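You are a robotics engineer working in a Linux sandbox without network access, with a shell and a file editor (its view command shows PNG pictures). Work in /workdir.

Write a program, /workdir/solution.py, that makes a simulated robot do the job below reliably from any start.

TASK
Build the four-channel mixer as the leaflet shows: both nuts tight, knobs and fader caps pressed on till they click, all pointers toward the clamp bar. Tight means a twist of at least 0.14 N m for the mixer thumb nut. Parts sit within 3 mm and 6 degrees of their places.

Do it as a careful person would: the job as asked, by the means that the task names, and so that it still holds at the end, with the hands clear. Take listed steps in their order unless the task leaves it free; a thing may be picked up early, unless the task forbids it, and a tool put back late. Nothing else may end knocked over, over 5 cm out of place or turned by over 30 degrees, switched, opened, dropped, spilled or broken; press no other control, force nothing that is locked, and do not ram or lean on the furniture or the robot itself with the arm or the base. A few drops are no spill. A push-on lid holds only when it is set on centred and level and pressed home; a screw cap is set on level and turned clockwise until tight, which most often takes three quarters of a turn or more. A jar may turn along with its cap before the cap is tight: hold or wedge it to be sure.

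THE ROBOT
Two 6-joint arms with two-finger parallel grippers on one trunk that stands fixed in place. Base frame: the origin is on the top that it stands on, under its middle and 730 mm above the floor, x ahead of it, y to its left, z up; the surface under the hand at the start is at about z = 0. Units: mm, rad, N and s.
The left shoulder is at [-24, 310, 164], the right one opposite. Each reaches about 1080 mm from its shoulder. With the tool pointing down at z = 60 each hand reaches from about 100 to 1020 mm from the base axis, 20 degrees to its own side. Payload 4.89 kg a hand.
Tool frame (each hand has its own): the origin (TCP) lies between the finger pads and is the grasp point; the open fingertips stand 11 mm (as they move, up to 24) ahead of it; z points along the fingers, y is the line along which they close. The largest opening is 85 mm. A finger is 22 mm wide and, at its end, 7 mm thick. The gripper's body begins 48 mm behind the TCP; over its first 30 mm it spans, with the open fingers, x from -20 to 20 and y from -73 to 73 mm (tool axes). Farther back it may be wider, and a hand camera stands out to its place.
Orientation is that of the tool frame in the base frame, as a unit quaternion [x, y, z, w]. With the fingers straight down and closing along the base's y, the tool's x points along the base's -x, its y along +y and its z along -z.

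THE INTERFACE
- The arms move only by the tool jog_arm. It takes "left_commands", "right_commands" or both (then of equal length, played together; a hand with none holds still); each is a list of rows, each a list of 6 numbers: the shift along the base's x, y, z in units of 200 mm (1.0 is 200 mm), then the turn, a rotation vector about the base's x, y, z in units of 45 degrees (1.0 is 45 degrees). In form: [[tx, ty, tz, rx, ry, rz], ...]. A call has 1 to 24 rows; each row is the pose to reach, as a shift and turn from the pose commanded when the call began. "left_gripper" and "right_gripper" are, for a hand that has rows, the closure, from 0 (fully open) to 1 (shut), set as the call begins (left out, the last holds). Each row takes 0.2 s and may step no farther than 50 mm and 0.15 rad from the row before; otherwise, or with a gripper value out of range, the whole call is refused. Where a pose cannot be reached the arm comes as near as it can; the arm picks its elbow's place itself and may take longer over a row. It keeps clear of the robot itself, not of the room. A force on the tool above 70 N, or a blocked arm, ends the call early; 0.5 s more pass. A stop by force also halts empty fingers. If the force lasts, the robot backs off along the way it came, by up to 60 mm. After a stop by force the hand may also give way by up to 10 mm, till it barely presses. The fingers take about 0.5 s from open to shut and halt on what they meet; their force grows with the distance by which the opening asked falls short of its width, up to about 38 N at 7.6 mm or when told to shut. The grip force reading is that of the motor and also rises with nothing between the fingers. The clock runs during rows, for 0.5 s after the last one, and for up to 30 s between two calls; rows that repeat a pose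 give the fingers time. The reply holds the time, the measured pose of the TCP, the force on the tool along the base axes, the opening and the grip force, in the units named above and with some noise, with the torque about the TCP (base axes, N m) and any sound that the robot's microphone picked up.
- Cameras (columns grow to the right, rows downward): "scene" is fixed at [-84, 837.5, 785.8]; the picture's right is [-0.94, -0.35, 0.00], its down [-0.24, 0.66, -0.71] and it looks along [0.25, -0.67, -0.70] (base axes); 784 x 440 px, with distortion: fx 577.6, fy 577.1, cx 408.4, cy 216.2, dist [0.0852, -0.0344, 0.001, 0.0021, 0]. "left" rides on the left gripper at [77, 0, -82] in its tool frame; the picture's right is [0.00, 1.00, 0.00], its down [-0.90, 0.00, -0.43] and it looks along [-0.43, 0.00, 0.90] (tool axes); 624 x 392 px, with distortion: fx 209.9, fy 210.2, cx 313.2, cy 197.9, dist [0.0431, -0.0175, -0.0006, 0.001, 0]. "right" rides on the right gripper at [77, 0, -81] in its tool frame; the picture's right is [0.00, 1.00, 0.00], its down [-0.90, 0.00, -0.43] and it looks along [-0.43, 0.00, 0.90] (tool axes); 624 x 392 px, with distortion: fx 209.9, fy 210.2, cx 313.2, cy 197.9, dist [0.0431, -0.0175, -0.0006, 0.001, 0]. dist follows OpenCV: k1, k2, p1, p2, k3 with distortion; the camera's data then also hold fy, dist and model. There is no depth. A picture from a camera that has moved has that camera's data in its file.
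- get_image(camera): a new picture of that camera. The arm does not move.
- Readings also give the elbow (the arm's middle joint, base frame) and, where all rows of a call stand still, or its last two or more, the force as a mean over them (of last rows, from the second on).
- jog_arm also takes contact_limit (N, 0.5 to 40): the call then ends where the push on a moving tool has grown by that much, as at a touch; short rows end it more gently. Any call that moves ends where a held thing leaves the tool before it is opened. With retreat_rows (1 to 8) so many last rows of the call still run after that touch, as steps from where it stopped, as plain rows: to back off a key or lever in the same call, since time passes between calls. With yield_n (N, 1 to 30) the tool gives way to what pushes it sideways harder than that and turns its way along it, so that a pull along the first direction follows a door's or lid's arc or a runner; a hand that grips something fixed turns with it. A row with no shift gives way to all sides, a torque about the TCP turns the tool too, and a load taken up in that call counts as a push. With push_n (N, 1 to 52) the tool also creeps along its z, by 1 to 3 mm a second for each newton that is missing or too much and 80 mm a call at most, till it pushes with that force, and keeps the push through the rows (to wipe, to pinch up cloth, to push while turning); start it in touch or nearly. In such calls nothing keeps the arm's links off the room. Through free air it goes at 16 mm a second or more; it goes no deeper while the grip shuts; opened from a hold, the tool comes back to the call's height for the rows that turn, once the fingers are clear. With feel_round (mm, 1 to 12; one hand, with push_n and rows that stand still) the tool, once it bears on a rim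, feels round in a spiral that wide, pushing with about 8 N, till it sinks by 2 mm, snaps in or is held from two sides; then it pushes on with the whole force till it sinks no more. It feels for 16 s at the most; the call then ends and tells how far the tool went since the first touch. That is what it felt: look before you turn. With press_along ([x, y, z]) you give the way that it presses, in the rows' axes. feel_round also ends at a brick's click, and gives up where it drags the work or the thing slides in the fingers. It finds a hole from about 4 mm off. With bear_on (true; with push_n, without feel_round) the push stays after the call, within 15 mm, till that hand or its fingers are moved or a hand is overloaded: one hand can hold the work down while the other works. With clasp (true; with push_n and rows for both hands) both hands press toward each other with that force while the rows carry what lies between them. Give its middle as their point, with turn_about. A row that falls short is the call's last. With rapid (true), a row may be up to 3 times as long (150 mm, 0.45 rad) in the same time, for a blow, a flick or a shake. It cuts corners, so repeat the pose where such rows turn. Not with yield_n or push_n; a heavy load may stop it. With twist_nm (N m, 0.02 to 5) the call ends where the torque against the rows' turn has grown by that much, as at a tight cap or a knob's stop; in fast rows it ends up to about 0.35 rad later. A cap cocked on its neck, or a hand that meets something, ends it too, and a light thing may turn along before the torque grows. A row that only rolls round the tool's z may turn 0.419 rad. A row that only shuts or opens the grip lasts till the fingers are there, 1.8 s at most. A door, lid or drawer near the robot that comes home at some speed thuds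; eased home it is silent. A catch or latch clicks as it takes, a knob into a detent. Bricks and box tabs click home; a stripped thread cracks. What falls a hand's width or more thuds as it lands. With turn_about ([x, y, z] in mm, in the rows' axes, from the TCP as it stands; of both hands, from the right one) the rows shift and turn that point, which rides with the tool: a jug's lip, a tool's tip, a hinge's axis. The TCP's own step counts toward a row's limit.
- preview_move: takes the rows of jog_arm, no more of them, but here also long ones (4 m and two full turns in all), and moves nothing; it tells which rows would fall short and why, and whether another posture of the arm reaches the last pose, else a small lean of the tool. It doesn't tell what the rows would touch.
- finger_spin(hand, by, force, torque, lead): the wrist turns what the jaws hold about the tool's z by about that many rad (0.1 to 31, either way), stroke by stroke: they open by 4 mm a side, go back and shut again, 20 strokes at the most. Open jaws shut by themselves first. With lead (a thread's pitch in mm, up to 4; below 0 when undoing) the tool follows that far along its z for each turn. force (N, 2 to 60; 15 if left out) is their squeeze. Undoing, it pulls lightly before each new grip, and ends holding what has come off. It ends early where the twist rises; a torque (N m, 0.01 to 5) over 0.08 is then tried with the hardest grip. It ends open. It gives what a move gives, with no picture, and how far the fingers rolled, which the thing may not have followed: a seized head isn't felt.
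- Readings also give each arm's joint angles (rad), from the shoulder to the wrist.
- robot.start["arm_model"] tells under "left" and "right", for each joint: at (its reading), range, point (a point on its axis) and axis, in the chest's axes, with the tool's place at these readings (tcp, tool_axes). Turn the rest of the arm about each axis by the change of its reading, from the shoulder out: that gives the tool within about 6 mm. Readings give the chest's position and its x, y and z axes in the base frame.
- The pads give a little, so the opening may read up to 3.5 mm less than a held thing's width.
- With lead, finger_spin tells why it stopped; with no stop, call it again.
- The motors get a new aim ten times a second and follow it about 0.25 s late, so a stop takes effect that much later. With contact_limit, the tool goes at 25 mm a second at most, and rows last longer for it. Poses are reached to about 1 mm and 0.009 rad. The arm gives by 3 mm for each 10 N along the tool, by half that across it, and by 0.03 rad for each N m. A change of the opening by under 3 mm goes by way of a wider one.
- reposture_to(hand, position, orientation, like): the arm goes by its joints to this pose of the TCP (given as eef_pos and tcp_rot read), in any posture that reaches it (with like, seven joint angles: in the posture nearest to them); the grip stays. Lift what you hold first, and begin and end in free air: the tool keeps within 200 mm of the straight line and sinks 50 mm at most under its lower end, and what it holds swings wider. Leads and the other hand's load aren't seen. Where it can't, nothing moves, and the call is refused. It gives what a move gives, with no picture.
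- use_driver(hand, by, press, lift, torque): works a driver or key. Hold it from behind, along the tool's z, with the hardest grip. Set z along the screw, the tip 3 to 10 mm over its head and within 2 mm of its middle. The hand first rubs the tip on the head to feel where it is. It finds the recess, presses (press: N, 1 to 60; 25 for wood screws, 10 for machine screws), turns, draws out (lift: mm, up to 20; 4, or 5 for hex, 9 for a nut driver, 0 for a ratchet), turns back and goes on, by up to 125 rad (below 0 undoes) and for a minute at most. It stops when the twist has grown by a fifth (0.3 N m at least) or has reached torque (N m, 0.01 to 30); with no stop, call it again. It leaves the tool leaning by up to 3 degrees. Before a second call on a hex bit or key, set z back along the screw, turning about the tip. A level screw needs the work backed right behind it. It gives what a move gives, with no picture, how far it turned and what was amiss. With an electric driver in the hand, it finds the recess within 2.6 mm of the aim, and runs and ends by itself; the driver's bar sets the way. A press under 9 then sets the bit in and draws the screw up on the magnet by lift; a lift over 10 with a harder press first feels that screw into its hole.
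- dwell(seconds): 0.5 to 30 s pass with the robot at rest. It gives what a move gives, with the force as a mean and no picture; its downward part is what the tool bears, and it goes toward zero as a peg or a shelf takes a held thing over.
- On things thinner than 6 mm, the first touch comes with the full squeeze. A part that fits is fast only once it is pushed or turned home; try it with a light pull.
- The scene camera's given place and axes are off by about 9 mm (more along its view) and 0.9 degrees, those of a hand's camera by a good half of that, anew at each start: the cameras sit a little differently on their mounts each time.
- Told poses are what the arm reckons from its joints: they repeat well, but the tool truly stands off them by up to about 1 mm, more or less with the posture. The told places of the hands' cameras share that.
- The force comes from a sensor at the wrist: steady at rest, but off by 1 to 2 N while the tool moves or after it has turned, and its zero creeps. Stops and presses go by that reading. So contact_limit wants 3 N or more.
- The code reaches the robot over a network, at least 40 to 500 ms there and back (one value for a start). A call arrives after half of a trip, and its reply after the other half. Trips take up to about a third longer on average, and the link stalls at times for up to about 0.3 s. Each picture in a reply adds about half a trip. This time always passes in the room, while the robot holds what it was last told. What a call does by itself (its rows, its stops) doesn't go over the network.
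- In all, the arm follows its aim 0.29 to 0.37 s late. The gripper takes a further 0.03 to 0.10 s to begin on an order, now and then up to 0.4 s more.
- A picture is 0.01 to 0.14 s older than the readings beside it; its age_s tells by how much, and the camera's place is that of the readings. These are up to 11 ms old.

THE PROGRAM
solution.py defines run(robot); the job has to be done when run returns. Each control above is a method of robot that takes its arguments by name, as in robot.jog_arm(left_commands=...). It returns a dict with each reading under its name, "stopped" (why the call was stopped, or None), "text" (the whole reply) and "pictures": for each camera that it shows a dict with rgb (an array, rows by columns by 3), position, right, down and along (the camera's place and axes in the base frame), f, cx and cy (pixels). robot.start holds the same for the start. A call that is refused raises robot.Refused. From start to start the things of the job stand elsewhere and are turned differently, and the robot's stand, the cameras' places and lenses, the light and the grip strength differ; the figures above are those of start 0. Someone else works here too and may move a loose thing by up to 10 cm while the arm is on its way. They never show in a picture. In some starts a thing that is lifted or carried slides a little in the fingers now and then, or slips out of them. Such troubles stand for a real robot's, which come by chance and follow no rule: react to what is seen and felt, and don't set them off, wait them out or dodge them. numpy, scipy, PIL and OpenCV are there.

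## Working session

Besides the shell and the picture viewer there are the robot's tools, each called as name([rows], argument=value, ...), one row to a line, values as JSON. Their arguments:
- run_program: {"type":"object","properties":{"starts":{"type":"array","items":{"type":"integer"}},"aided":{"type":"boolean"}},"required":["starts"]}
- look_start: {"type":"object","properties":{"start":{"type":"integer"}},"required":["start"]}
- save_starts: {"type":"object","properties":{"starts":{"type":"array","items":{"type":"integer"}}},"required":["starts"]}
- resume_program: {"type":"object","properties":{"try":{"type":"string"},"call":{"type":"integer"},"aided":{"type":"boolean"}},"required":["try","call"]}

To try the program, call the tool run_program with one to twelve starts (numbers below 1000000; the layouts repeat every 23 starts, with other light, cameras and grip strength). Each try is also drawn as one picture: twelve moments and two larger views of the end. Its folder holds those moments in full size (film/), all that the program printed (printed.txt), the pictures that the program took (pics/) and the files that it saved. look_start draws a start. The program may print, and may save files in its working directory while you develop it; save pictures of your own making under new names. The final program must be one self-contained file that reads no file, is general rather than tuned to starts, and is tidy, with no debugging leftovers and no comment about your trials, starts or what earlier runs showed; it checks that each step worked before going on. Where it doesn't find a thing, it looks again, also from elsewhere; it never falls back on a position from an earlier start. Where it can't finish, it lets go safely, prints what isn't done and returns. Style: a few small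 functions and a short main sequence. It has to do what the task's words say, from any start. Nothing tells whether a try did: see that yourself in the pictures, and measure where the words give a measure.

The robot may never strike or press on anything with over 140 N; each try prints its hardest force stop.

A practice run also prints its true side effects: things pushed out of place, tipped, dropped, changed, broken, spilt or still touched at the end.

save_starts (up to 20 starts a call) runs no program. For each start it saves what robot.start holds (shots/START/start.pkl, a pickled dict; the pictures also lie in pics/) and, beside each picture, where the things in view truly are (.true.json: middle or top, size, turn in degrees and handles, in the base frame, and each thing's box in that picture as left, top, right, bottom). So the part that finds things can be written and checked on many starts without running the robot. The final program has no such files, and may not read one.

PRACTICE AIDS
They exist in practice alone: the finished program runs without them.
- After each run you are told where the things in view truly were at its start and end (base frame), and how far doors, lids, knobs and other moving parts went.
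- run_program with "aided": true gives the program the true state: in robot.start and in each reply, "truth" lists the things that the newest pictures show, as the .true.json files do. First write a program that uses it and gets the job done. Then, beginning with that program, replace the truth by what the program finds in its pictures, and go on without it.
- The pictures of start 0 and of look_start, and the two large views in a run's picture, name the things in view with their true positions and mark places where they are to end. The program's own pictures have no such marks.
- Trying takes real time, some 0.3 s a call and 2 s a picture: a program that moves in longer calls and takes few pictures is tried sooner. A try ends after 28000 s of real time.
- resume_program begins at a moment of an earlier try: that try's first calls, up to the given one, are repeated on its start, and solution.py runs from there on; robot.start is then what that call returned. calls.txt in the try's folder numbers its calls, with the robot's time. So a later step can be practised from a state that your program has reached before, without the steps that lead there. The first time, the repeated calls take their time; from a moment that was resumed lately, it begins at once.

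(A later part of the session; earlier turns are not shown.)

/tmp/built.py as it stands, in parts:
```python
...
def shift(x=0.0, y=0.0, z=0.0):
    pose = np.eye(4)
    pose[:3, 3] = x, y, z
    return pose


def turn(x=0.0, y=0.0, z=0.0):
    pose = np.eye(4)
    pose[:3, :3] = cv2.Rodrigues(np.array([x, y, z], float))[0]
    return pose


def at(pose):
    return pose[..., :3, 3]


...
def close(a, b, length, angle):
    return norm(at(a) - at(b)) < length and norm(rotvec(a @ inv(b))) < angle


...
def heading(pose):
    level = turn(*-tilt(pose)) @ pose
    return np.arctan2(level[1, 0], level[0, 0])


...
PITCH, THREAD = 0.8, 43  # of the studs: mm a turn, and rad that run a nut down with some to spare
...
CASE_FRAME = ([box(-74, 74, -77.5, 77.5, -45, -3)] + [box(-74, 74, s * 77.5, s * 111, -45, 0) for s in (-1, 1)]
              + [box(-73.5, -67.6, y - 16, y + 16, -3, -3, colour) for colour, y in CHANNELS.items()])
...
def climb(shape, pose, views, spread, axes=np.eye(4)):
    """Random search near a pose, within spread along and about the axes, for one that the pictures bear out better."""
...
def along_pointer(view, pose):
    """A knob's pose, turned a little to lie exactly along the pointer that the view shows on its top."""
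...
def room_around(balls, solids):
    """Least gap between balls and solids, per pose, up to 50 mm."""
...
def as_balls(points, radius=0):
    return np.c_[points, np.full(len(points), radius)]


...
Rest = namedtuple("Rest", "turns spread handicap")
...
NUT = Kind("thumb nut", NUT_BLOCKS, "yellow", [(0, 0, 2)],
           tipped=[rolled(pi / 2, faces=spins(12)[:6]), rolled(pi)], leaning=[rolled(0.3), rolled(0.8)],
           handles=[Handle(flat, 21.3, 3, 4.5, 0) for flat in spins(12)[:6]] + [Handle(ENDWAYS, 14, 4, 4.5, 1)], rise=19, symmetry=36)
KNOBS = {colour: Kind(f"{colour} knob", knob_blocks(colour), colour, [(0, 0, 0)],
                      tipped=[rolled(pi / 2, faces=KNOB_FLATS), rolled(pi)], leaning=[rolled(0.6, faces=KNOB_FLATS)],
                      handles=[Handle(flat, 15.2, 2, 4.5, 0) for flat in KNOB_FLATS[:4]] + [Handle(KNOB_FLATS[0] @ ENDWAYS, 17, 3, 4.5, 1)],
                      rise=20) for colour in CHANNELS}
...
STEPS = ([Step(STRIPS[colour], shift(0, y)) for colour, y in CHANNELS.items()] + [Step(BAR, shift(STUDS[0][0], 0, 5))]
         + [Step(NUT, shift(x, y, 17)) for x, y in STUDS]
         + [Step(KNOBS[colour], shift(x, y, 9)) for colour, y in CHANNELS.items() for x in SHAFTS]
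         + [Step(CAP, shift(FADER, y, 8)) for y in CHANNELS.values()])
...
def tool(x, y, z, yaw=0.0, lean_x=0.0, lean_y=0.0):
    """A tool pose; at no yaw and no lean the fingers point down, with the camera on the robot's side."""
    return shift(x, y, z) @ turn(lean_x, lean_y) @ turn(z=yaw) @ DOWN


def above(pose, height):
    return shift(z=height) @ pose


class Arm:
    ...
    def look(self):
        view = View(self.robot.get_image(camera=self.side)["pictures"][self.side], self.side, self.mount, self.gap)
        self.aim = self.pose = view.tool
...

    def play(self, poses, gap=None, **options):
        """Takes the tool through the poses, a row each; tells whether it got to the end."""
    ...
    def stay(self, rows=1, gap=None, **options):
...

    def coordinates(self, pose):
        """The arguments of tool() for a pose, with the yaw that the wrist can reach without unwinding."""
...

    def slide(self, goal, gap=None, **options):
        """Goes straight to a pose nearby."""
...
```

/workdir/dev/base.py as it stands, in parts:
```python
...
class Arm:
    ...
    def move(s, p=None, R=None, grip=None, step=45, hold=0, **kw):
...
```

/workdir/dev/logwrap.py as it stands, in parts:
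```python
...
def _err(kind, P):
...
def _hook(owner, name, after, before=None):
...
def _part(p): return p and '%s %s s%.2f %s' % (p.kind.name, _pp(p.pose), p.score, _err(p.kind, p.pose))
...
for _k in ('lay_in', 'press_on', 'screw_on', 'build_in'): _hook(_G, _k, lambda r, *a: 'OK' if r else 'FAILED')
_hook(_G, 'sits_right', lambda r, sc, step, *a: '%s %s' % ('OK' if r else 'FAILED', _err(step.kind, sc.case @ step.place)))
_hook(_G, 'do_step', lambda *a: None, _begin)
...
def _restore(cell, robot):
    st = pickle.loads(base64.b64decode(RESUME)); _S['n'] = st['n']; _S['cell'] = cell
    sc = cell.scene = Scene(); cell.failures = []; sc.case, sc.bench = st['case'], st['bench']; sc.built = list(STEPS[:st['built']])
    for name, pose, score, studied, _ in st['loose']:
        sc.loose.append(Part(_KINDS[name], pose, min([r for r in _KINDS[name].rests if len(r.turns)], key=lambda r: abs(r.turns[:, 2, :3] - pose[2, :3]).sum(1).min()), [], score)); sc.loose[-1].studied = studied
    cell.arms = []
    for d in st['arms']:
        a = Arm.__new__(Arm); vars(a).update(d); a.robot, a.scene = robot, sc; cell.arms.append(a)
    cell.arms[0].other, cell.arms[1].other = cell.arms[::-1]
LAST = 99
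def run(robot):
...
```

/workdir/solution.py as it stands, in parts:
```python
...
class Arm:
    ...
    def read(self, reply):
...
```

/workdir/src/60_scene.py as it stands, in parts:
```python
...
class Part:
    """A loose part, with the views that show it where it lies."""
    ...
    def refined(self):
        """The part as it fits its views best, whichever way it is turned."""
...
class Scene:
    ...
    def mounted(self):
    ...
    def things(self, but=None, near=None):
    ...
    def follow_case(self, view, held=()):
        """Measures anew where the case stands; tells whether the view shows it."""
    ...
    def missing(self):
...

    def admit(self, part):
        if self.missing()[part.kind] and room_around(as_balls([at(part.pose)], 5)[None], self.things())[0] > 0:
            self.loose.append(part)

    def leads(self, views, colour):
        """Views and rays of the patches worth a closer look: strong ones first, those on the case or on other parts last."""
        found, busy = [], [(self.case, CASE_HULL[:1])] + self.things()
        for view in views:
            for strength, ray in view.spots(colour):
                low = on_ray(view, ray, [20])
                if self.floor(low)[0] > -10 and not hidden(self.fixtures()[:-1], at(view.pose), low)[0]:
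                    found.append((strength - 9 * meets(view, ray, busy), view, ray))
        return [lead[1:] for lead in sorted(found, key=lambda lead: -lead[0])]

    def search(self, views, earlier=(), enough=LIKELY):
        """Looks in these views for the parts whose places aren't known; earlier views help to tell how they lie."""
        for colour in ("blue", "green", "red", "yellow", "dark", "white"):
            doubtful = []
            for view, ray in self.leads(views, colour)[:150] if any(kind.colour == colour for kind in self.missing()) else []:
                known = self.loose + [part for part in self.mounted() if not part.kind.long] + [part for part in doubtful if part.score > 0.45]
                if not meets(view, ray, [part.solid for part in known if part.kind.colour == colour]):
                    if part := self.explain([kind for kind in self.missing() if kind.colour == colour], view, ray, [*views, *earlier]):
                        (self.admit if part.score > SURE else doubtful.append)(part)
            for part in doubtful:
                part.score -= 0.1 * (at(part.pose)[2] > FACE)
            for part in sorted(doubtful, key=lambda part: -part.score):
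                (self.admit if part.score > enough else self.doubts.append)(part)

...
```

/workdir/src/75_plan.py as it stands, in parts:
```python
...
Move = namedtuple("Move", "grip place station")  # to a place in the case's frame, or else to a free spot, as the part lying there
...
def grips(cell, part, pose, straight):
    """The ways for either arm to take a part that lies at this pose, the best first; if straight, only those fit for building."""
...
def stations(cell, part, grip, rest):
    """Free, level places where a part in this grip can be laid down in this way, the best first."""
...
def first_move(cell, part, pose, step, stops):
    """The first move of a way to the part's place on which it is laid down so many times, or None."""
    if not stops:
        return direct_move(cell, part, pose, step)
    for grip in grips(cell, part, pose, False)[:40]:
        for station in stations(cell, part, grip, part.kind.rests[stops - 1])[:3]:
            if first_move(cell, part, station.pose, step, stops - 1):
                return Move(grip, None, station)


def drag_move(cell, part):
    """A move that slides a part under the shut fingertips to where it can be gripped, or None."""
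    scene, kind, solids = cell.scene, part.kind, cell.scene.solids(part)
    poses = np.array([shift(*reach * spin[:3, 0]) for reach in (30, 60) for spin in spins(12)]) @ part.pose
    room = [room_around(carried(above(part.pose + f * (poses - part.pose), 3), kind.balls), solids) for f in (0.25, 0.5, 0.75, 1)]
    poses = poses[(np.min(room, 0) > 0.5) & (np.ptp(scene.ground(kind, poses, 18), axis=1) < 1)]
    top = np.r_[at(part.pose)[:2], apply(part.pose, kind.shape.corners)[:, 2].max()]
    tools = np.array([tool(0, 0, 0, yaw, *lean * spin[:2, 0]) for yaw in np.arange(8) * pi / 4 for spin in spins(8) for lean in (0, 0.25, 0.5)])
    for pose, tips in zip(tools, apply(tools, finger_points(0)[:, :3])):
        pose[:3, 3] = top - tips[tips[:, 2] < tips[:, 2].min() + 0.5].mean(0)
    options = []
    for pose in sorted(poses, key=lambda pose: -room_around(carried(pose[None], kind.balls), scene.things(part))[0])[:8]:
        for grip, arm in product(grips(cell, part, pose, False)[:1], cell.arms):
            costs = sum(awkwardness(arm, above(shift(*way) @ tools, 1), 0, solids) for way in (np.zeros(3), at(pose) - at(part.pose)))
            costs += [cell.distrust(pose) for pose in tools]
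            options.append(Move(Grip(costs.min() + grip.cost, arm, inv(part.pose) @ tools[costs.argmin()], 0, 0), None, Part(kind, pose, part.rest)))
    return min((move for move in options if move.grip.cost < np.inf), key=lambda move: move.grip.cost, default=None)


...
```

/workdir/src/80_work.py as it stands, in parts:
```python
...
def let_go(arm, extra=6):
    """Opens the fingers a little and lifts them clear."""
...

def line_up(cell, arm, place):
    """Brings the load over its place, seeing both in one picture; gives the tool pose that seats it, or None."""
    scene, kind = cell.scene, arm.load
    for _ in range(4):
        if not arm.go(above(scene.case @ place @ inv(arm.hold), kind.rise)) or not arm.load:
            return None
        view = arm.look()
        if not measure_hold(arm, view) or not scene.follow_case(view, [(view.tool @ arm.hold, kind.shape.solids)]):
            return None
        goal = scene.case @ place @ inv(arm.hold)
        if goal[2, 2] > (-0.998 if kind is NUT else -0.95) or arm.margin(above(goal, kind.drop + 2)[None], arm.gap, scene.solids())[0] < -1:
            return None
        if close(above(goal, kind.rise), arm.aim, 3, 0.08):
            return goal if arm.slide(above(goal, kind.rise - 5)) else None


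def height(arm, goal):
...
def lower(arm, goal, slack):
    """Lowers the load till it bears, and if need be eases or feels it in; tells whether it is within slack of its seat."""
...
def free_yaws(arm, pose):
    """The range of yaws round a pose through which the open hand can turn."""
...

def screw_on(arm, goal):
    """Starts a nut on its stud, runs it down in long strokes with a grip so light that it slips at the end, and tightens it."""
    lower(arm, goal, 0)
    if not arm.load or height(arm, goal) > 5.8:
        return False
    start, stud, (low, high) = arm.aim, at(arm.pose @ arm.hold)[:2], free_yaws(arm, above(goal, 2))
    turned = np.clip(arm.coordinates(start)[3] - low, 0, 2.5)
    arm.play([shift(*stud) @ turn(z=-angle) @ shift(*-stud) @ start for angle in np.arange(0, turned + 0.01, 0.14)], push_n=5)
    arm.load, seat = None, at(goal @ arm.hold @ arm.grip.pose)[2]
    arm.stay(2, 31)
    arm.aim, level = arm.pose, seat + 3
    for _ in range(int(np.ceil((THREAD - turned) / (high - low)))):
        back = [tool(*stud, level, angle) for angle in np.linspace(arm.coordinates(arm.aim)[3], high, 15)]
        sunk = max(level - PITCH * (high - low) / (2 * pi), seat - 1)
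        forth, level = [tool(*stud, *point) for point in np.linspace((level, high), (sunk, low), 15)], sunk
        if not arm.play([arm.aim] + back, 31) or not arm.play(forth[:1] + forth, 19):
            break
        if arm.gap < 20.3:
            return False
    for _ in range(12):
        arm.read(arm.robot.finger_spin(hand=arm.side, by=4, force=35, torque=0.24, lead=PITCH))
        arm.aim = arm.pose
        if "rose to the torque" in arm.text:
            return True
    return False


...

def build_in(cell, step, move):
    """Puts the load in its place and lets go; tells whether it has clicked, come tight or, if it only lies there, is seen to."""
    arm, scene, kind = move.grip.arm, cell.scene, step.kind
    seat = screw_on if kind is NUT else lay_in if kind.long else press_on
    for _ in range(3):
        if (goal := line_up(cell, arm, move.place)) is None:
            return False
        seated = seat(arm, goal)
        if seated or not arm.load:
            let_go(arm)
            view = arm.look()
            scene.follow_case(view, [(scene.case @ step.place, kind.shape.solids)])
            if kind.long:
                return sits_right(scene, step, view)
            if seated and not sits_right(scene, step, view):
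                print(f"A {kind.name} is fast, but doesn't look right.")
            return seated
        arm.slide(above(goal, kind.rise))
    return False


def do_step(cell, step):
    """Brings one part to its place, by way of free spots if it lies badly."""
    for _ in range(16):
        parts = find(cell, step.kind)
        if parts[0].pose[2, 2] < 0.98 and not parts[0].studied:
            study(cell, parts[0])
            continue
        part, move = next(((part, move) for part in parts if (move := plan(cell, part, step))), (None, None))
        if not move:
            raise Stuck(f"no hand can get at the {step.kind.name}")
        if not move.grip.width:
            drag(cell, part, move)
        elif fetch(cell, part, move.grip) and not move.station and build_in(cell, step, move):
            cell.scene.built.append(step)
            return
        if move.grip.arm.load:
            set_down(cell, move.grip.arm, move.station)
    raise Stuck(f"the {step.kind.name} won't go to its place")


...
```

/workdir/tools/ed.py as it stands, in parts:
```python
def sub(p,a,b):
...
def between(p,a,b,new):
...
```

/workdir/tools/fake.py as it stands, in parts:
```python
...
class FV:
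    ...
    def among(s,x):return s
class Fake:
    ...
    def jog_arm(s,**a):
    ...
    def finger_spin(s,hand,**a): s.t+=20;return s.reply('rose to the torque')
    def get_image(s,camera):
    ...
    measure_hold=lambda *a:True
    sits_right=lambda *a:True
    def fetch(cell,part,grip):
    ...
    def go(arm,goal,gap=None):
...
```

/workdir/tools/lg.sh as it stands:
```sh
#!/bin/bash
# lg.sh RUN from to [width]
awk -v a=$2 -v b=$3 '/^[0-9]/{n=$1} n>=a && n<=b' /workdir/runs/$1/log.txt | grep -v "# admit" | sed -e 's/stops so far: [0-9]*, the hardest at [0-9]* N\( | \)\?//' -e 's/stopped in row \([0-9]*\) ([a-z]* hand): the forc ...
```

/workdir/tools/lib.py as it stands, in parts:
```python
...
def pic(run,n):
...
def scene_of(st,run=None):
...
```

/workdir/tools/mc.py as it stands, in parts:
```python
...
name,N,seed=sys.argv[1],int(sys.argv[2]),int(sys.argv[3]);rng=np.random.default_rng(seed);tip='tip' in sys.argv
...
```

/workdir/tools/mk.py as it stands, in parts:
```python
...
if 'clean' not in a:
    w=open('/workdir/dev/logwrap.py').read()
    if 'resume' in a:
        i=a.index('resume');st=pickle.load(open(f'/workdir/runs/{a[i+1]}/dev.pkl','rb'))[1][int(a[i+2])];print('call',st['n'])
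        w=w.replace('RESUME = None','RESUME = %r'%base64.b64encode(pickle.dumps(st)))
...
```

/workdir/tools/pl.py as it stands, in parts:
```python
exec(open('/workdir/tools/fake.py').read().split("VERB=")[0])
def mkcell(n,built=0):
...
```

```bash
cd /workdir && tools/lg.sh 020_start3 168 196 170; sed -n 190,197p runs/020_start3/calls.txt | cut -c1-150
cat > dev/e8.py <<'E'
import numpy as np
from scipy.spatial.transform import Rotation
def run(robot):
    S={}
    def jog(rows,gap=None,**k):
        if gap is not None: k['right_gripper']=1-gap/85
        r=robot.jog_arm(right_commands=[[0,0,0,0,0,-a/(np.pi/4)] for a in rows],**k);S['r']=r;return r
    def yaw(r):
        m=Rotation.from_quat(r['right_tcp_rot']).as_matrix();return np.degrees(np.arctan2(-m[1,0],-m[0,0]))
    def true():
        T=robot.get_image(camera='right')['truth'];p=np.array(S['r']['right_eef_pos'])
        t=min((t for t in T if 'nut' in t['name']),key=lambda t:np.linalg.norm(p-t['centre']));return t['yaw'],[t['yaw'] for t in T if 'bar' in t['name']]
    def txt(r): return ' | '.join(l for l in r['text'].split('\n') if l and not l.startswith(('left','right_','chest','clock','right joints','head')))[:110]
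    r=jog([0,0],30);d=np.radians(yaw(r)-60);jog(np.linspace(0,d,24)[1:],30);print(yaw(S['r']),true())
    for tw in (0.05,0.08,0.11,0.14,0.17,0.2,0.24,0.28,0.35,0.45):
        r0=jog([0,0,0],0);r=jog(np.arange(1,25)*0.02,twist_nm=tw);jog([0,0],28)
        print(tw,'turned %.1f'%(yaw(r0)-yaw(r)),'Tz',r0['right_torque'][2],r['right_torque'][2],S['r']['right_torque'][2],true(),txt(r))
E
cp dev/e8.py solution.py
```

```text
168 306s r fetch cl=8 n=2 [358.7 -435.9 28.1 y79 t0] gap 32.9 F [0.3, 0.3, 0.2] Tz -0.01 
169 307s r fetch g=0.0 n=1 [358.7 -435.9 28.0 y79 t0] gap 21.7 F [0.7, -0.4, 0.3] Tz -0.01 
170 308s r fetch n=2 [358.5 -435.6 64.6 y79 t0] gap 21.7 F [0.3, 0.5, -0.3] Tz -0.02 
   # fetch OK 
171 311s r line_up>go n=12 [350.7 -65.6 110.6 y80 t0] gap 21.7 F [-0.5, 1.3, -0.6] Tz 0.01 
172 PIC right line_up
   # measure_hold True [-1.47 -0.   21.72] [-0.  -0.   0.1] [351.2 -64.3 89.0 y-10 t0] E(0.2 1.7 -2.0 y1.6 T0) 
   # follow_case True 291.8 31.2 -0.80 
173 313s r line_up n=1 [350.1 -67.4 107.1 y79 t0] gap 21.7 F [-0.5, 0.5, -0.5] Tz 0.0 
   # line_up [350.2 -67.5 92.7 y79 t0] 
174 314s r screw_on>lower cl=4 n=2 [351.1 -66.7 97.9 y79 t0] gap 21.7 F [0.9, 0.3, 0.7] Tz 0.0 CONTACT r2
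175 316s r screw_on>lower push_n=9 n=5 [351.0 -66.7 97.8 y79 t0] gap 21.7 F [-0.8, -1.2, 8.9] Tz 0.0 
176 322s r screw_on>lower push_n=9 feel_round=3 n=5 [350.0 -65.5 95.2 y79 t0] gap 21.7 F [0.2, 0.2, 0.8] Tz -0.01 the right: [-1.0, 1.6, -2.5] | stopped in row 5 (right h
177 326s r screw_on push_n=5 n=18 [350.0 -65.4 94.8 y-57 t0] gap 21.1 F [-2.0, -3.5, 4.1] Tz 0.03 
178 328s r screw_on g=31.0 n=2 [350.0 -65.4 94.8 y-57 t0] gap 31.3 F [-2.9, 7.3, -5.8] Tz -0.01 
179 332s r screw_on g=31.0 n=16 [349.9 -61.0 92.8 y-166 t1] gap 31.3 F [2.2, -2.0, 2.5] Tz 0.0 
180 336s r screw_on g=19.0 n=16 [350.7 -63.5 91.7 y-127 t1] gap 21.1 F [-2.8, 3.7, -7.7] Tz 0.0 
181 340s r screw_on g=31.0 n=16 [349.9 -60.8 92.3 y-166 t0] gap 30.7 F [2.0, -2.3, 1.9] Tz 0.0 
182 344s r screw_on g=19.0 n=16 [350.8 -62.8 91.2 y-127 t1] gap 21.1 F [-0.9, 4.1, -7.9] Tz 0.02 
183 349s r screw_on g=31.0 n=16 [349.8 -61.1 91.5 y-166 t0] gap 30.7 F [2.3, -2.0, 2.1] Tz 0.0 
184 353s r screw_on g=19.0 n=16 [350.9 -62.2 90.2 y-127 t0] gap 21.1 F [0.3, 8.1, -8.3] Tz 0.02 
185 358s r screw_on g=31.0 n=16 [350.0 -61.0 91.1 y-166 t0] gap 30.7 F [1.8, -1.9, 2.3] Tz -0.01 
186 362s r screw_on g=19.0 n=16 [350.5 -63.1 89.7 y-127 t1] gap 21.1 F [-1.3, 4.0, -8.3] Tz 0.02 
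187 366s r screw_on g=31.0 n=16 [349.8 -61.4 90.1 y-166 t1] gap 30.7 F [2.3, -2.3, 2.0] Tz 0.0 
188 370s r screw_on g=19.0 n=16 [351.0 -61.7 89.2 y-127 t1] gap 21.1 F [0.6, 7.4, -8.7] Tz 0.01 
189 375s r screw_on g=31.0 n=16 [349.3 -61.9 89.0 y-166 t0] gap 30.7 F [2.3, -2.4, 2.1] Tz 0.01 
190 379s r screw_on g=19.0 n=16 [349.8 -63.1 88.4 y-127 t0] gap 21.1 F [-5.0, 3.3, -8.1] Tz 0.02 
191 383s r screw_on g=31.0 n=16 [349.4 -61.4 88.9 y-166 t0] gap 30.7 F [2.2, -1.8, 1.8] Tz -0.01 
192 388s r screw_on g=19.0 n=16 [350.7 -61.8 88.6 y-127 t1] gap 22.0 F [-1.5, 10.4, -8.8] Tz 0.01 
193 392s r screw_on g=31.0 n=16 [350.1 -61.6 89.3 y-166 t0] gap 31.3 F [2.2, -2.0, 2.5] Tz -0.02 
194 396s r screw_on g=19.0 n=16 [350.5 -61.7 88.8 y-127 t1] gap 21.7 F [-1.0, 9.7, -8.1] Tz 0.06 
195 416s r screw_on hand=right by=4 force=35 torque=0.24 lead=0.8 [350.0 -61.8 88.1 y99 t0] gap 31.9 F [1.5, -1.6, 0.6] Tz -0.01 fingers rolled: 0.157 | strokes: 2 | stop
   # screw_on OK 
196 417s r let_go g=37.9 n=2 [350.0 -61.8 88.0 y99 t0] gap 38.1 F [1.6, -1.3, 0.4] Tz -0.01 
190 378.6 s jog_arm
191 383.1 s jog_arm
192 387.8 s jog_arm
193 391.9 s jog_arm
194 395.9 s jog_arm
195 416.0 s finger_spin
196 417.3 s jog_arm
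197 418.3 s jog_arm
```

resume_program(try="020_start3", call=194, aided=true)

```text
start 3: the program ran to its end; ended at 459 s after 43 calls; force stops 0; side effects: none; picture: runs/021_start3/film.png
truly, at the start (base frame, mm): red channel strip middle [293.0, 331.0, 35.0], turned -88.0 degrees; yellow channel strip middle [462.0, -36.0, 26.0], turned 173.0 degrees; green channel strip middle [208.0, 479.0, 26.0], turned 75.0 degrees; blue channel strip middle [293.0, 263.0, 35.0], turned -92.0 degrees; clamp bar middle [144.0, -285.0, 11.0], turned 168.0 degrees; mixer thumb nut middle [362.0, -436.0, 7.0], turned -176.0 degrees; mixer thumb nut middle [411.0, -149.0, 7.0], turned -16.0 degrees; red mixer knob middle [438.0, -208.0, 9.0], turned 160.0 degrees; red mixer knob middle [322.0, -227.0, 18.0], turned -121.0 degrees; yellow mixer knob middle [475.0, -223.0, 9.0], turned -32.0 degrees; yellow mixer knob middle [95.0, -91.0, 9.0], turned -89.0 degrees; green mixer knob middle [395.0, -348.0, 18.0], turned 98.0 degrees; green mixer knob middle [289.0, -405.0, 9.0], turned 72.0 degrees; blue mixer knob middle [174.0, -164.0, 9.0], turned 125.0 degrees; blue mixer knob middle [141.0, 114.0, 9.0], turned -129.0 degrees; fader cap middle [125.0, -233.0, 7.0], turned -82.0 degrees
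truly, at the end (base frame, mm): red channel strip middle [291.0, 90.0, 46.0], turned -91.0 degrees; yellow channel strip middle [290.0, 53.0, 46.0], turned -91.0 degrees; green channel strip middle [290.0, 14.0, 46.0], turned -91.0 degrees; blue channel strip middle [288.0, -24.0, 46.0], turned -91.0 degrees; clamp bar middle [350.0, 31.0, 59.0], turned -91.0 degrees; mixer thumb nut middle [348.0, -64.0, 71.0], turned 140.0 degrees; mixer thumb nut middle [411.0, -149.0, 7.0], turned -16.0 degrees; red mixer knob middle [438.0, -208.0, 9.0], turned 160.0 degrees; red mixer knob middle [322.0, -226.0, 18.0], turned -121.0 degrees; yellow mixer knob middle [475.0, -223.0, 9.0], turned -32.0 degrees; green mixer knob middle [395.0, -347.0, 18.0], turned 98.0 degrees; green mixer knob middle [289.0, -405.0, 9.0], turned 72.0 degrees; blue mixer knob middle [174.0, -164.0, 9.0], turned 125.0 degrees; blue mixer knob middle [141.0, 114.0, 9.0], turned -129.0 degrees; fader cap middle [262.0, -366.0, 16.0], turned -92.0 degrees; fader cap middle [472.0, -135.0, 7.0], turned 24.0 degrees
60.10272579358012 (165.0, [-91.0])
0.05 turned 0.3 Tz -0.04 -0.11 0.01 (165.0, [-91.0]) stopped in row 2 (right hand): the torque grew by the amount asked; the commanded pose is now the measured one
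0.08 turned 0.4 Tz 0.02 -0.15 -0.01 (164.0, [-91.0]) stopped in row 2 (right hand): the torque grew by the amount asked; the commanded pose is now the measured one
0.11 turned 0.6 Tz 0.01 -0.12 -0.01 (164.0, [-91.0]) stopped in row 2 (right hand): the torque grew by the amount asked; the commanded pose is now the measured one
0.14 turned 0.6 Tz -0.03 -0.13 0.03 (163.0, [-91.0]) stopped in row 2 (right hand): the torque grew by the amount asked; the commanded pose is now the measured one
0.17 turned 0.5 Tz 0.02 -0.07 0.01 (163.0, [-91.0]) stopped in row 3 (right hand): the torque grew by the amount asked; the commanded pose is now the measured one
0.2 turned 3.0 Tz 0.01 -0.12 -0.01 (160.0, [-91.0]) stopped in row 4 (right hand): the torque grew by the amount asked; the commanded pose is now the measured one
0.24 turned 3.2 Tz 0.0 -0.03 0.01 (158.0, [-91.0]) stopped in row 4 (right hand): the torque grew by the amount asked; the commanded pose is now the measured one
0.28 turned 12.6 Tz -0.04 -0.12 0.02 (148.0, [-91.0]) stopped in row 14 (right hand): the torque grew by the amount asked; the commanded pose is now the measured on
0.35 turned 27.6 Tz 0.06 0.05 -0.02 (142.0, [-91.0]) 
0.45 turned 26.9 Tz -0.09 0.14 -0.01 (140.0, [-91.0])
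```

```bash
cd /workdir && python - <<'E'
s=open('dev/e8.py').read()
s=s[:s.index('    for tw in')]+'''    for tw in (0.1,0.14,0.18,0.24,0.24,0.3,0.3,0.36,0.45):
        r=S['r']=robot.finger_spin(hand='right',by=2,force=35,torque=tw,lead=0.8)
        print(tw,true(),txt(r))
'''
open('solution.py','w').write(s.replace('[:110]','[:200]'))
E
```

```text
(no output)
```

resume_program(try="020_start3", call=194, aided=true)

```text
start 3: the program ran to its end; ended at 516 s after 21 calls; force stops 0; side effects: none; picture: runs/022_start3/film.png
truly, at the start (base frame, mm): red channel strip middle [293.0, 331.0, 35.0], turned -88.0 degrees; yellow channel strip middle [462.0, -36.0, 26.0], turned 173.0 degrees; green channel strip middle [208.0, 479.0, 26.0], turned 75.0 degrees; blue channel strip middle [293.0, 263.0, 35.0], turned -92.0 degrees; clamp bar middle [144.0, -285.0, 11.0], turned 168.0 degrees; mixer thumb nut middle [362.0, -436.0, 7.0], turned -176.0 degrees; mixer thumb nut middle [411.0, -149.0, 7.0], turned -16.0 degrees; red mixer knob middle [438.0, -208.0, 9.0], turned 160.0 degrees; red mixer knob middle [322.0, -227.0, 18.0], turned -121.0 degrees; yellow mixer knob middle [475.0, -223.0, 9.0], turned -32.0 degrees; yellow mixer knob middle [95.0, -91.0, 9.0], turned -89.0 degrees; green mixer knob middle [395.0, -348.0, 18.0], turned 98.0 degrees; green mixer knob middle [289.0, -405.0, 9.0], turned 72.0 degrees; blue mixer knob middle [174.0, -164.0, 9.0], turned 125.0 degrees; blue mixer knob middle [141.0, 114.0, 9.0], turned -129.0 degrees; fader cap middle [125.0, -233.0, 7.0], turned -82.0 degrees
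truly, at the end (base frame, mm): red channel strip middle [291.0, 89.0, 46.0], turned -92.0 degrees; yellow channel strip middle [290.0, 52.0, 46.0], turned -92.0 degrees; green channel strip middle [289.0, 13.0, 46.0], turned -92.0 degrees; blue channel strip middle [287.0, -25.0, 46.0], turned -92.0 degrees; clamp bar middle [349.0, 30.0, 59.0], turned -92.0 degrees; mixer thumb nut middle [346.0, -66.0, 71.0], turned 137.0 degrees; mixer thumb nut middle [411.0, -149.0, 7.0], turned -16.0 degrees; red mixer knob middle [438.0, -208.0, 9.0], turned 160.0 degrees; red mixer knob middle [322.0, -226.0, 18.0], turned -121.0 degrees; yellow mixer knob middle [475.0, -223.0, 9.0], turned -32.0 degrees; yellow mixer knob middle [95.0, -91.0, 9.0], turned -89.0 degrees; blue mixer knob middle [174.0, -164.0, 9.0], turned 125.0 degrees; fader cap middle [125.0, -233.0, 7.0], turned -82.0 degrees; fader cap middle [472.0, -135.0, 7.0], turned 24.0 degrees; fader cap middle [436.0, -263.0, 7.0], turned -131.0 degrees; mixer kit case middle [289.0, 32.0, 40.0], turned -92.0 degrees
60.10272579358012 (165.0, [-91.0])
0.1 (164.0, [-91.0]) fingers rolled: 0.0 | strokes: 2 | stopped: the twist at the wrist rose to the torque asked for
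0.14 (162.0, [-91.0]) fingers rolled: 0.017 | strokes: 2 | stopped: the twist at the wrist rose to the torque asked for
0.18 (161.0, [-91.0]) fingers rolled: 0.017 | strokes: 2 | stopped: the twist at the wrist rose to the torque asked for
0.24 (151.0, [-91.0]) fingers rolled: 0.017 | strokes: 2 | stopped: the twist at the wrist rose to the torque asked for
0.24 (148.0, [-92.0]) fingers rolled: 0.017 | strokes: 2 | stopped: the twist at the wrist rose to the torque asked for
0.3 (142.0, [-92.0]) fingers rolled: 0.017 | strokes: 2 | stopped: the twist at the wrist rose to the torque asked for
0.3 (139.0, [-92.0]) fingers rolled: 2.007 | strokes: 2
0.36 (138.0, [-92.0]) fingers rolled: 0.157 | strokes: 2 | stopped: the twist at the wrist rose to the torque asked for
0.45 (137.0, [-92.0]) fingers rolled: 2.007 | strokes: 3
```

```bash
cd /workdir && tools/lg.sh 020_start6 94 175 190 | grep -E "#|stopped|CONTACT|reach|heard"; echo; tools/lg.sh 020_start6 322 340 190 | grep -E "#|stopped|CONTACT|reach|heard"; grep -B12 "line_up FAILED" runs/020_start6/log.txt | sed -n 15,28p | cut -c1-200
```

```text
94 174s l line_up>go n=16 [255.6 -43.7 192.2 y-157 t0] gap 0.0 F [-1.4, -1.0, -0.4] Tz 0.01 stopped in row 10 (left hand): the held thing left the tool
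   # line_up FAILED 
   # build_in FAILED 
   # review green strip [143.8 40.1 18.6 y54 t84] s0.51 E(-4.8 2.5 -5.3 y0.0 T88) -> True missing [] 
   # review green strip [151.8 35.5 18.6 y47 t84] s0.38 E(2.6 -2.9 -5.3 y0.0 T88) -> False missing ['green strip'] 
   # review green strip [144.2 39.3 18.6 y52 t84] s0.52 E(-4.5 1.5 -5.3 y0.0 T88) -> True missing [] 
   # review green strip [150.8 35.4 18.6 y48 t84] s0.35 E(1.7 -2.9 -5.3 y0.0 T88) -> False missing ['green strip'] 
   # review green strip [145.0 39.4 18.6 y52 t84] s0.53 E(-3.7 1.5 -5.3 y0.0 T88) -> True missing [] 
   # review green strip [148.5 38.2 22.9 y47 t88] s0.59 E(-0.3 0.2 -0.4 y0.0 T88) -> True missing [] 
   # plan green strip [148.4 38.3 23.0 y47 t89] s0.56 E(-0.5 0.3 -0.2 y0.0 T88) left w34 o46 c4.8 [149.5 12.4 41.1 y51 t4] -> [153.6 60.0 18.5 y-82 t84] (6s cpu)
   # review green strip [148.4 38.3 23.0 y47 t89] s0.56 E(-0.5 0.3 -0.2 y0.0 T88) -> True missing [] 
   # fetch OK 
   # route NONE [149.6 12.5 77.1 y51 t4] -> [132.3 75.4 56.3 y-82 t6] 
   # measure_hold True [-17.81  17.35  19.73] [-0.   0.  -0.5] [124.2 79.2 38.2 y87 t84] E(-0.9 0.8 -0.7 y0.0 T82) 
121 247s l set_down cl=4 n=2 [143.2 60.4 36.3 y87 t6] gap 33.9 F [0.6, 0.8, 0.4] Tz 0.01 CONTACT r2
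   # review green strip [124.2 79.2 18.5 y87 t84] s1.00 E(-0.9 0.8 -0.4 y0.0 T83) -> True missing [] 
   # review green strip [124.9 79.1 18.5 y87 t84] s0.67 E(-0.2 0.6 -0.4 y0.0 T83) -> True missing [] 
   # plan green strip [124.6 79.3 18.5 y87 t84] s0.64 E(-0.4 0.8 -0.4 y0.0 T83) left w34 o46 c4.8 [142.6 60.2 36.2 y87 t6] -> [153.6 60.0 18.5 y-82 t84] (7s cpu)
   # review green strip [124.6 79.3 18.5 y87 t84] s0.64 E(-0.4 0.8 -0.4 y0.0 T83) -> True missing [] 
   # fetch OK 
   # measure_hold True [-17.06  17.3   19.73] [-0.   0.  -0.6] [154.3 61.6 38.3 y-82 t83] E(-0.6 0.4 -0.6 y0.0 T83) 
137 287s l set_down cl=4 n=2 [132.9 75.2 36.2 y-83 t6] gap 33.9 F [-0.4, 0.9, -1.0] Tz -0.03 CONTACT r2
   # review green strip [154.3 61.6 18.5 y-82 t83] s1.00 E(-0.6 0.4 -0.4 y0.0 T83) -> True missing [] 
   # review green strip [153.5 61.0 18.5 y-82 t83] s0.69 E(-1.4 -0.1 -0.4 y0.0 T83) -> True missing [] 
   # plan green strip [153.7 60.9 18.5 y-82 t83] s0.64 E(-1.2 -0.2 -0.4 y0.0 T83) left w8 o20 c4.0 [166.1 124.2 39.3 y8 t23] -> [136.1 76.2 33.8 y-82 t0] 
   # review green strip [153.7 60.9 18.5 y-82 t83] s0.64 E(-1.2 -0.2 -0.4 y0.0 T83) -> True missing [] 
   # fetch OK 
   # measure_hold True [  9.99 -61.97  27.49] [-0.  -0.  -0.2] [137.1 75.4 54.7 y-82 t0] E(1.1 0.4 0.7 y-0.4 T0) 
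152 317s l set_down cl=4 n=2 [111.1 134.1 57.0 y7 t60] gap 8.1 F [0.3, -0.4, 1.4] Tz 0.0 CONTACT r2
   # plan green strip [137.1 75.4 33.8 y-82 t0] s1.00 E(1.1 0.4 -20.2 y-0.4 T0) left w37 o49 c0.6 [137.2 75.5 51.7 y-82 t0] -> place 
   # review green strip [137.1 75.4 33.8 y-82 t0] s1.00 E(0.1 0.4 -0.2 y-0.4 T0) -> True missing [] 
   # fetch OK 
   # measure_hold True [-0.02  0.05 17.89] [-0.   0.  -0.2] [292.7 -86.3 96.4 y0 t0] E(-0.3 0.7 -0.6 y0.1 T0) 
   # follow_case True 292.2 -67.6 0.18 
   # line_up [292.2 -86.7 71.9 y0 t0] 
164 338s l lay_in>lower cl=4 n=2 [293.7 -87.4 76.5 y-0 t1] gap 36.7 F [0.3, -0.7, 0.8] Tz 0.0 CONTACT r2
   # lay_in OK 
   # follow_case True 292.4 -67.6 0.16 
   # sits_right OK E(-0.6 0.4 0.0 y0.2 T0) 
   # build_in OK 
   # plan blue strip [292.2 163.0 43.0 y-2 t0] s0.68 E(-0.8 0.0 0.0 y0.4 T0) left w37 o49 c0.5 [292.2 163.0 60.9 y-2 t0] -> place 
   # review blue strip [292.2 163.0 43.0 y-2 t0] s0.68 E(-0.8 0.0 0.0 y0.4 T0) -> True missing [] 
   # fetch OK 
   # measure_hold True [ 0.33  0.04 19.05] [-0.  -0.   0.1] [292.9 -124.2 96.1 y0 t0] E(-0.2 -0.2 0.1 y0.3 T0) 
   # follow_case True 292.4 -67.7 0.22 

   # follow_case True 292.8 -66.7 0.23 
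   # sits_right OK E(-0.5 1.1 -0.1 y1.2 T0) 
   # build_in OK 
   # plan red knob [160.3 -215.6 8.5 y134 t0] s0.74 E(0.3 0.4 -0.5 y1.1 T0) right w15.2 o27.2 c1.0 [159.1 -212.8 31.4 y112 t15] -> [141.8 -157.2 8.3 y90 t0] (3s cpu)
   # review red knob [160.3 -215.6 8.5 y134 t0] s0.74 E(far) -> False missing [] 
   # fetch FAILED 
   # plan red knob [162.0 -295.9 8.5 y134 t0] s0.76 E(0.0 17.1 -0.5 y1.0 T0) right w15.2 o27.2 c1.3 [164.5 -290.2 31.4 y67 t30] -> [302.1 -295.3 17.6 y135 t0] (3s cpu)
   # review red knob [162.0 -295.9 8.5 y134 t0] s0.76 E(0.0 18.1 -0.5 y1.0 T0) -> False missing [] 
   # fetch FAILED 
   # plan red knob [460.8 -166.2 8.5 y157 t0] s0.72 E(-0.2 0.8 -0.5 y-1.7 T0) right w15.2 o27.2 c1.2 [460.8 -166.2 31.4 y-0 t0] -> place 
   # review red knob [460.8 -166.2 8.5 y157 t0] s0.72 E(-0.2 0.8 -0.5 y-1.7 T0) -> True missing [] 
   # fetch OK 
   # measure_hold True [-0.    0.01 22.94] [ 0.   0.  -2.4] [325.2 -10.2 82.9 y2 t0] E(0.2 -0.2 -0.1 y1.3 T0) 
   # follow_case True 292.5 -67.3 0.12 
   # line_up [324.4 -10.2 85.9 y-160 t0] 
337 799s r press_on>lower cl=4 n=2 [324.8 -9.8 86.3 y-160 t0] gap 15.1 F [-0.4, -0.2, 0.6] Tz 0.0 heard: snap | CONTACT r2
   # press_on OK 
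   # follow_case True 292.6 -67.0 0.12 
   # sits_right OK E(-0.5 0.0 -0.0 y1.1 T0) 
   # build_in OK 
   # plan red knob [162.3 -314.1 8.5 y129 t0] s0.69 E(0.3 -0.1 -0.5 y-4.1 T0) right w15.2 o27.2 c2.0 [158.9 -302.6 29.0 y106 t45] -> [302.1 -295.3 17.6 y135 t0] (3s cpu)
439 PIC right fetch>come_down
   # admit green knob [319.5 -260.2 17.6 y61 t0] s0.76 E(0.5 0.8 -0.4 y-1.4 T0) 
   # review green knob [320.0 -260.6 17.6 y59 t0] s1.00 E(1.0 0.4 -0.4 y-3.0 T0) -> True missing [] 
440 961s r fetch>come_down n=1 [319.4 -260.2 62.5 y38 t1] gap 27.2 F [1.0, -0.8, -3.2] Tz 0.01 
441 963s r fetch contact_limit=8 n=2 [319.8 -260.3 41.0 y38 t1] gap 27.2 F [-0.8, 0.7, 0.1] Tz 0.01 
442 964s r fetch g=0.0 n=1 [319.7 -260.3 40.8 y38 t1] gap 15.1 F [-0.4, 0.2, 0.1] Tz 0.01 
443 965s r fetch n=2 [319.4 -260.2 76.5 y38 t1] gap 15.1 F [-0.3, 0.6, -0.9] Tz -0.02 
   # fetch OK 
444 968s r line_up>go n=11 [292.8 -86.7 106.2 y-22 t1] gap 15.1 F [-1.2, 1.1, 4.6] Tz -0.01 
445 PIC right line_up
   # measure_hold True [-0.    0.23 16.11] [ -1.3 -13.4   1.5] [292.8 -86.5 90.1 y-1 t13] E(0.8 0.5 -0.9 y-0.2 T13) 
   # follow_case True 293.3 -67.0 0.20 
   # line_up FAILED 
--
```

```bash
cd /workdir && ls runs/020_start9/film; python -c "
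import cv2
a=cv2.imread('runs/020_start9/film.png');print(a.shape);h=a.shape[0];cv2.imwrite('view/a.png',a[h*55//100:])"
```

```text
00_0s.png
01_12s.png
02_18s.png
03_31s.png
04_43s.png
05_87s.png
06_95s.png
07_106s.png
08_119s.png
09_149s.png
10_157s.png
11_169s.png
(1000, 1280, 3)
```

View /workdir/view/a.png

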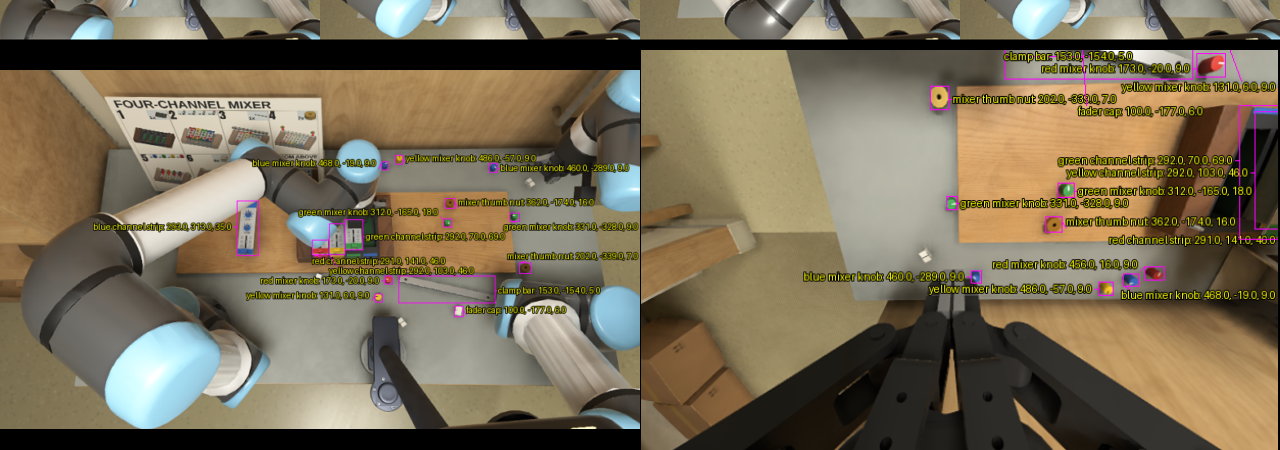

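```bash
cd /workdir && cat > /tmp/e.py <<'E'
exec(open('tools/ed.py').read())
between('src/75_plan.py','    for grip in grips(cell, part, pose, False)[:40]:','def drag_move','''    rest = part.kind.rests[stops - 1]
    moves = (Move(grip, None, station) for grip in grips(cell, part, pose, False) for station in stations(cell, part, grip, rest)[:2])
    return next((move for move in islice(moves, 16) if first_move(cell, part, move.station.pose, step, stops - 1)), None)


''')
between('src/80_work.py','def line_up(','        if not arm.go(above(scene.case','''def line_up(scene, arm, kind, place):
    """Brings the load over its place, seeing both in one picture; gives the tool pose that seats it, or None."""
    for _ in range(4):
''')
sub('src/80_work.py','return goal if arm.slide(above(goal, kind.rise - 5)) else None','return goal if arm.slide(above(goal, kind.rise - 5)) and arm.load else None')
between('src/80_work.py','def screw_on(','def do_step(','''def run_down(arm, stud, seat, angle, low, high):
    """Spins a nut down in strokes from the high yaw to the low one, with a grip so light that it slips at the end."""
    level = seat + 3
    for _ in range(int(np.ceil(angle / (high - low)))):
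        back = [tool(*stud, level, yaw) for yaw in np.linspace(arm.coordinates(arm.aim)[3], high, 15)]
        sunk = max(level - PITCH * (high - low) / (2 * pi), seat - 1)
        forth, level = [tool(*stud, *point) for point in np.linspace((level, high), (sunk, low), 15)], sunk
        if not arm.play([arm.aim] + back, 31):
            return
        arm.play(forth[:1] + forth, 19)
        if arm.gap < 20.3:
            return


def twist(arm, angle, torque):
    """Turns a nut by up to this angle; tells whether it came to resist with this torque."""
    arm.read(arm.robot.finger_spin(hand=arm.side, by=angle, force=35, torque=torque, lead=PITCH))
    arm.aim = arm.pose
    return "rose to the torque" in arm.text


def screw_on(arm, goal):
    """Starts the nut on its stud, runs it down and tightens it well beyond the 0.14 N m that are asked for."""
    lower(arm, goal, 0)
    if not arm.load or height(arm, goal) > 5.8:
        return False
    start, stud, (low, high) = arm.aim, at(arm.pose @ arm.hold)[:2], free_yaws(arm, above(goal, 2))
    turned = np.clip(arm.coordinates(start)[3] - low, 0, 2.5)
    arm.play([shift(*stud) @ turn(z=-angle) @ shift(*-stud) @ start for angle in np.arange(0, turned + 0.01, 0.14)], push_n=5)
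    arm.load = None
    arm.stay(2, 31)
    arm.aim = arm.pose
    run_down(arm, stud, at(goal @ arm.hold @ arm.grip.pose)[2], THREAD - turned, low, high)
    if arm.gap < 20.3:
        return False
    if not any(twist(arm, 4, 0.2) and (twist(arm, 1, 0.34) or twist(arm, 1, 0.2)) for _ in range(12)):
        print("A thumb nut is on, but isn't felt to be tight.")
    return True


def seen_at_place(scene, step, view):
    """The step's part as a view shows it in its place or resting just over it, or None."""
    place, kind = scene.case @ step.place, step.kind
    views = [view.among([(scene.case, CASE_FRAME[:3])] + scene.things(near=at(place)))]
    rest = Rest(np.array([place]) if kind.long else kind.rests[0].turns, np.array([0.5, 0.5, 2, 0, 0, kind.level[5]]), 0)
    rest.turns[:, :3, 3] = 0
    part = Part(kind, climb(kind.sketch, place, views, rest.spread), rest, views).refined()
    if kind in KNOBS.values():
        part.pose = along_pointer(view, part.pose)
    return part if part.score > LIKELY else None


def sits_right(part, place):
    """Whether a part is all the way down in its place and points the right way."""
    sunk = max(0, at(place)[2] - at(part.pose)[2])
    return any(close(above(pose, sunk), place, 3, radians(6)) for pose in part.pose @ part.kind.twins)


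def inspect(scene, arm, step, fast):
    """Lets go and looks; tells whether the step is done. A part that is there but isn't home counts as loose again."""
    let_go(arm)
    view = arm.look()
    scene.follow_case(view, [(scene.case @ step.place, step.kind.shape.solids)])
    part = seen_at_place(scene, step, view)
    right = part and sits_right(part, scene.case @ step.place)
    if fast and not right:
        print(f"A {step.kind.name} is fast, but doesn't look right.")
    if fast or (right and step.kind.long):
        return True
    if part:
        scene.admit(part)
    return False


def build_in(scene, step, move):
    """Puts the load in its place; tells whether it has clicked, come tight or, if it is only to lie there, is seen to."""
    arm, kind = move.grip.arm, step.kind
    seat = screw_on if kind is NUT else lay_in if kind.long else press_on
    for _ in range(3):
        if not arm.load or (goal := line_up(scene, arm, kind, move.place)) is None:
            break
        if seat(arm, goal):
            return inspect(scene, arm, step, not kind.long)
        if arm.load:
            arm.slide(above(goal, kind.rise))
    over = norm((at(arm.pose @ arm.hold) - at(scene.case @ step.place))[:2]) < 10
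    return over and not arm.load and inspect(scene, arm, step, False)


''')
sub('src/80_work.py','build_in(cell, step, move):','build_in(cell.scene, step, move):')
sub('src/80_work.py','for _ in range(16):','for _ in range(24):')
sub('src/80_work.py','''    rest = Rest(np.array([place]) if kind.long else kind.rests[0].turns, np.array([0.5, 0.5, 2, 0, 0, kind.level[5]]), 0)
    rest.turns[:, :3, 3] = 0
''','''    rest = kind.rests[-1 if kind.long else 0]._replace(spread=np.array([0.5, 0.5, 2, 0, 0, kind.level[5]]), handicap=0)
''')
between('src/60_scene.py','    def admit(self, part):','    def leads(','''    def known(self):
        """The parts that a loose one could be taken for."""
        return self.loose + [part for part in self.mounted() if not part.kind.long]

    def admit(self, part):
        if self.missing()[part.kind] and room_around(as_balls([at(part.pose)], 5)[None], [other.solid for other in self.known()])[0] > 0:
            self.loose.append(part)

''')
sub('src/60_scene.py','known = self.loose + [part for part in self.mounted() if not part.kind.long] + [part','known = self.known() + [part')
sub('dev/logwrap.py','''_hook(_G, 'sits_right', lambda r, sc, step, *a: '%s %s' % ('OK' if r else 'FAILED', _err(step.kind, sc.case @ step.place)))''','''_hook(_G, 'seen_at_place', lambda r, sc, step, *a: '%s PLACE %s' % (_part(r), _err(step.kind, sc.case @ step.place)))
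_hook(_G, 'sits_right', lambda r, *a: None if r else 'FAILED')''')
sub('dev/logwrap.py','''    cell.arms[0].other, cell.arms[1].other = cell.arms[::-1]
''','''        if 'left_eef_pos' in robot.start: a.load = None; a.read(robot.start); a.aim = a.pose
    cell.arms[0].other, cell.arms[1].other = cell.arms[::-1]
''')
sub('tools/mk.py','''[1][int(a[i+2])];print''',''';st=st[0][int(a[i+2][1:])]['state'] if a[i+2][0]=='p' else st[1][int(a[i+2])];print''')
sub('tools/fake.py','sits_right=lambda *a:True','sits_right=seen_at_place=lambda *a:True')
E
python /tmp/e.py; cat > tools/place.py <<'E'
exec(open('/workdir/tools/lib.py').read())
LIKELY=0
R={}
for run in sys.argv[1:]:
    txt=open(f'runs/{run}/log.txt').read()
    for n in map(int,re.findall(r'\n(\d+) PIC \w+ (?:inspect)?\n',txt)):
        v=pic(run,n);sc=scene_of(v.state);b=len(sc.built)
        if b>=19: continue
        step=STEPS[b];sc.follow_case(v,[(sc.case@step.place,step.kind.shape.solids)]);pl=sc.case@step.place
        p=seen_at_place(sc,step,v);nm=step.kind.name.split()[1]
        R.setdefault(nm+' there',[]).append(p.score)
        if not sits_right(p,pl) or p.score<.4: print(run,n,step.kind.name,'%.2f'%p.score,at(p.pose)-at(pl),np.degrees(heading(p.pose@inv(pl))).round(1))
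        if b<18:
            sc.built.append(step);nx=STEPS[b+1];p=seen_at_place(sc,nx,v);s=p.score if p else 0
            R.setdefault(nx.kind.name.split()[1]+' empty',[]).append(s)
            if s>.3: print('  EMPTY',run,n,nx.kind.name,'%.2f'%s,sits_right(p,sc.case@nx.place))
for k in sorted(R): print(k,len(R[k]),np.percentile(R[k],[0,10,50,90,100]))
E
python tools/place.py 019_start21 019_start7 019_start8 020_start6 020_start19 020_start3 018_start0 018_start16; python tools/mk.py resume 020_start9 p79 last 4;  (for k in knob cap nut; do python tools/mc.py $k 25 3 tip; done) > /tmp/m2.txt 2>&1 &
```

```text
  EMPTY 019_start21 93 blue strip 0.32 False
  EMPTY 019_start21 223 red knob 0.63 False
  EMPTY 019_start21 236 red knob 0.63 False
  EMPTY 019_start21 263 yellow knob 0.53 False
  EMPTY 019_start21 324 blue knob 0.32 False
  EMPTY 019_start21 337 blue knob 0.31 False
  EMPTY 019_start7 89 blue strip 0.30 False
  EMPTY 019_start7 300 green knob 0.34 False
  EMPTY 019_start7 392 fader cap 0.39 False
  EMPTY 019_start7 407 fader cap 0.37 False
  EMPTY 019_start7 421 fader cap 0.35 False
  EMPTY 019_start8 222 red knob 0.61 False
  EMPTY 019_start8 236 red knob 0.30 False
  EMPTY 019_start8 402 fader cap 0.31 False
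  EMPTY 019_start8 417 fader cap 0.31 False
  EMPTY 019_start8 432 fader cap 0.30 False
  EMPTY 020_start6 167 blue strip 0.31 False
  EMPTY 020_start6 401 green knob 0.52 False
  EMPTY 020_start6 516 fader cap 0.37 False
  EMPTY 020_start6 550 fader cap 0.37 False
  EMPTY 020_start6 564 fader cap 0.35 False
  EMPTY 020_start19 93 blue strip 0.31 False
  EMPTY 020_start19 211 red knob 0.60 False
  EMPTY 020_start19 291 green knob 0.60 False
  EMPTY 020_start19 318 blue knob 0.31 False
  EMPTY 020_start19 345 fader cap 0.33 False
  EMPTY 020_start19 360 fader cap 0.33 False
  EMPTY 020_start19 399 fader cap 0.34 False
  EMPTY 020_start3 356 blue knob 0.31 False
  EMPTY 020_start3 436 fader cap 0.31 False
  EMPTY 020_start3 451 fader cap 0.32 False
  EMPTY 018_start0 250 yellow knob 0.35 False
  EMPTY 018_start0 277 green knob 0.49 False
  EMPTY 018_start0 301 green knob 0.64 False
  EMPTY 018_start0 350 blue knob 0.62 False
  EMPTY 018_start0 393 fader cap 0.36 False
  EMPTY 018_start0 418 fader cap 0.34 False
  EMPTY 018_start0 441 fader cap 0.31 False
  EMPTY 018_start0 466 fader cap 0.36 False
  EMPTY 018_start16 245 red knob 0.60 False
  EMPTY 018_start16 338 green knob 0.31 True
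  EMPTY 018_start16 352 green knob 0.50 False
  EMPTY 018_start16 401 blue knob 0.30 False
  EMPTY 018_start16 451 fader cap 0.32 False
  EMPTY 018_start16 465 fader cap 0.31 False
  EMPTY 018_start16 492 fader cap 0.32 False
bar empty 8 [0.17 0.18 0.22 0.27 0.27]
bar there 8 [0.64 0.69 0.72 0.75 0.76]
cap empty 32 [0.13 0.17 0.31 0.36 0.39]
cap there 32 [0.62 0.64 0.67 0.71 0.74]
knob empty 64 [0.   0.   0.27 0.6  0.64]
knob there 64 [0.53 0.63 0.7  0.74 0.77]
nut empty 16 [0.   0.01 0.1  0.19 0.21]
nut there 16 [0.56 0.6  0.7  0.75 0.78]
strip empty 24 [0.09 0.2  0.23 0.31 0.32]
strip there 32 [0.69 0.73 0.77 0.81 0.84]
call 79
1547 lines
```

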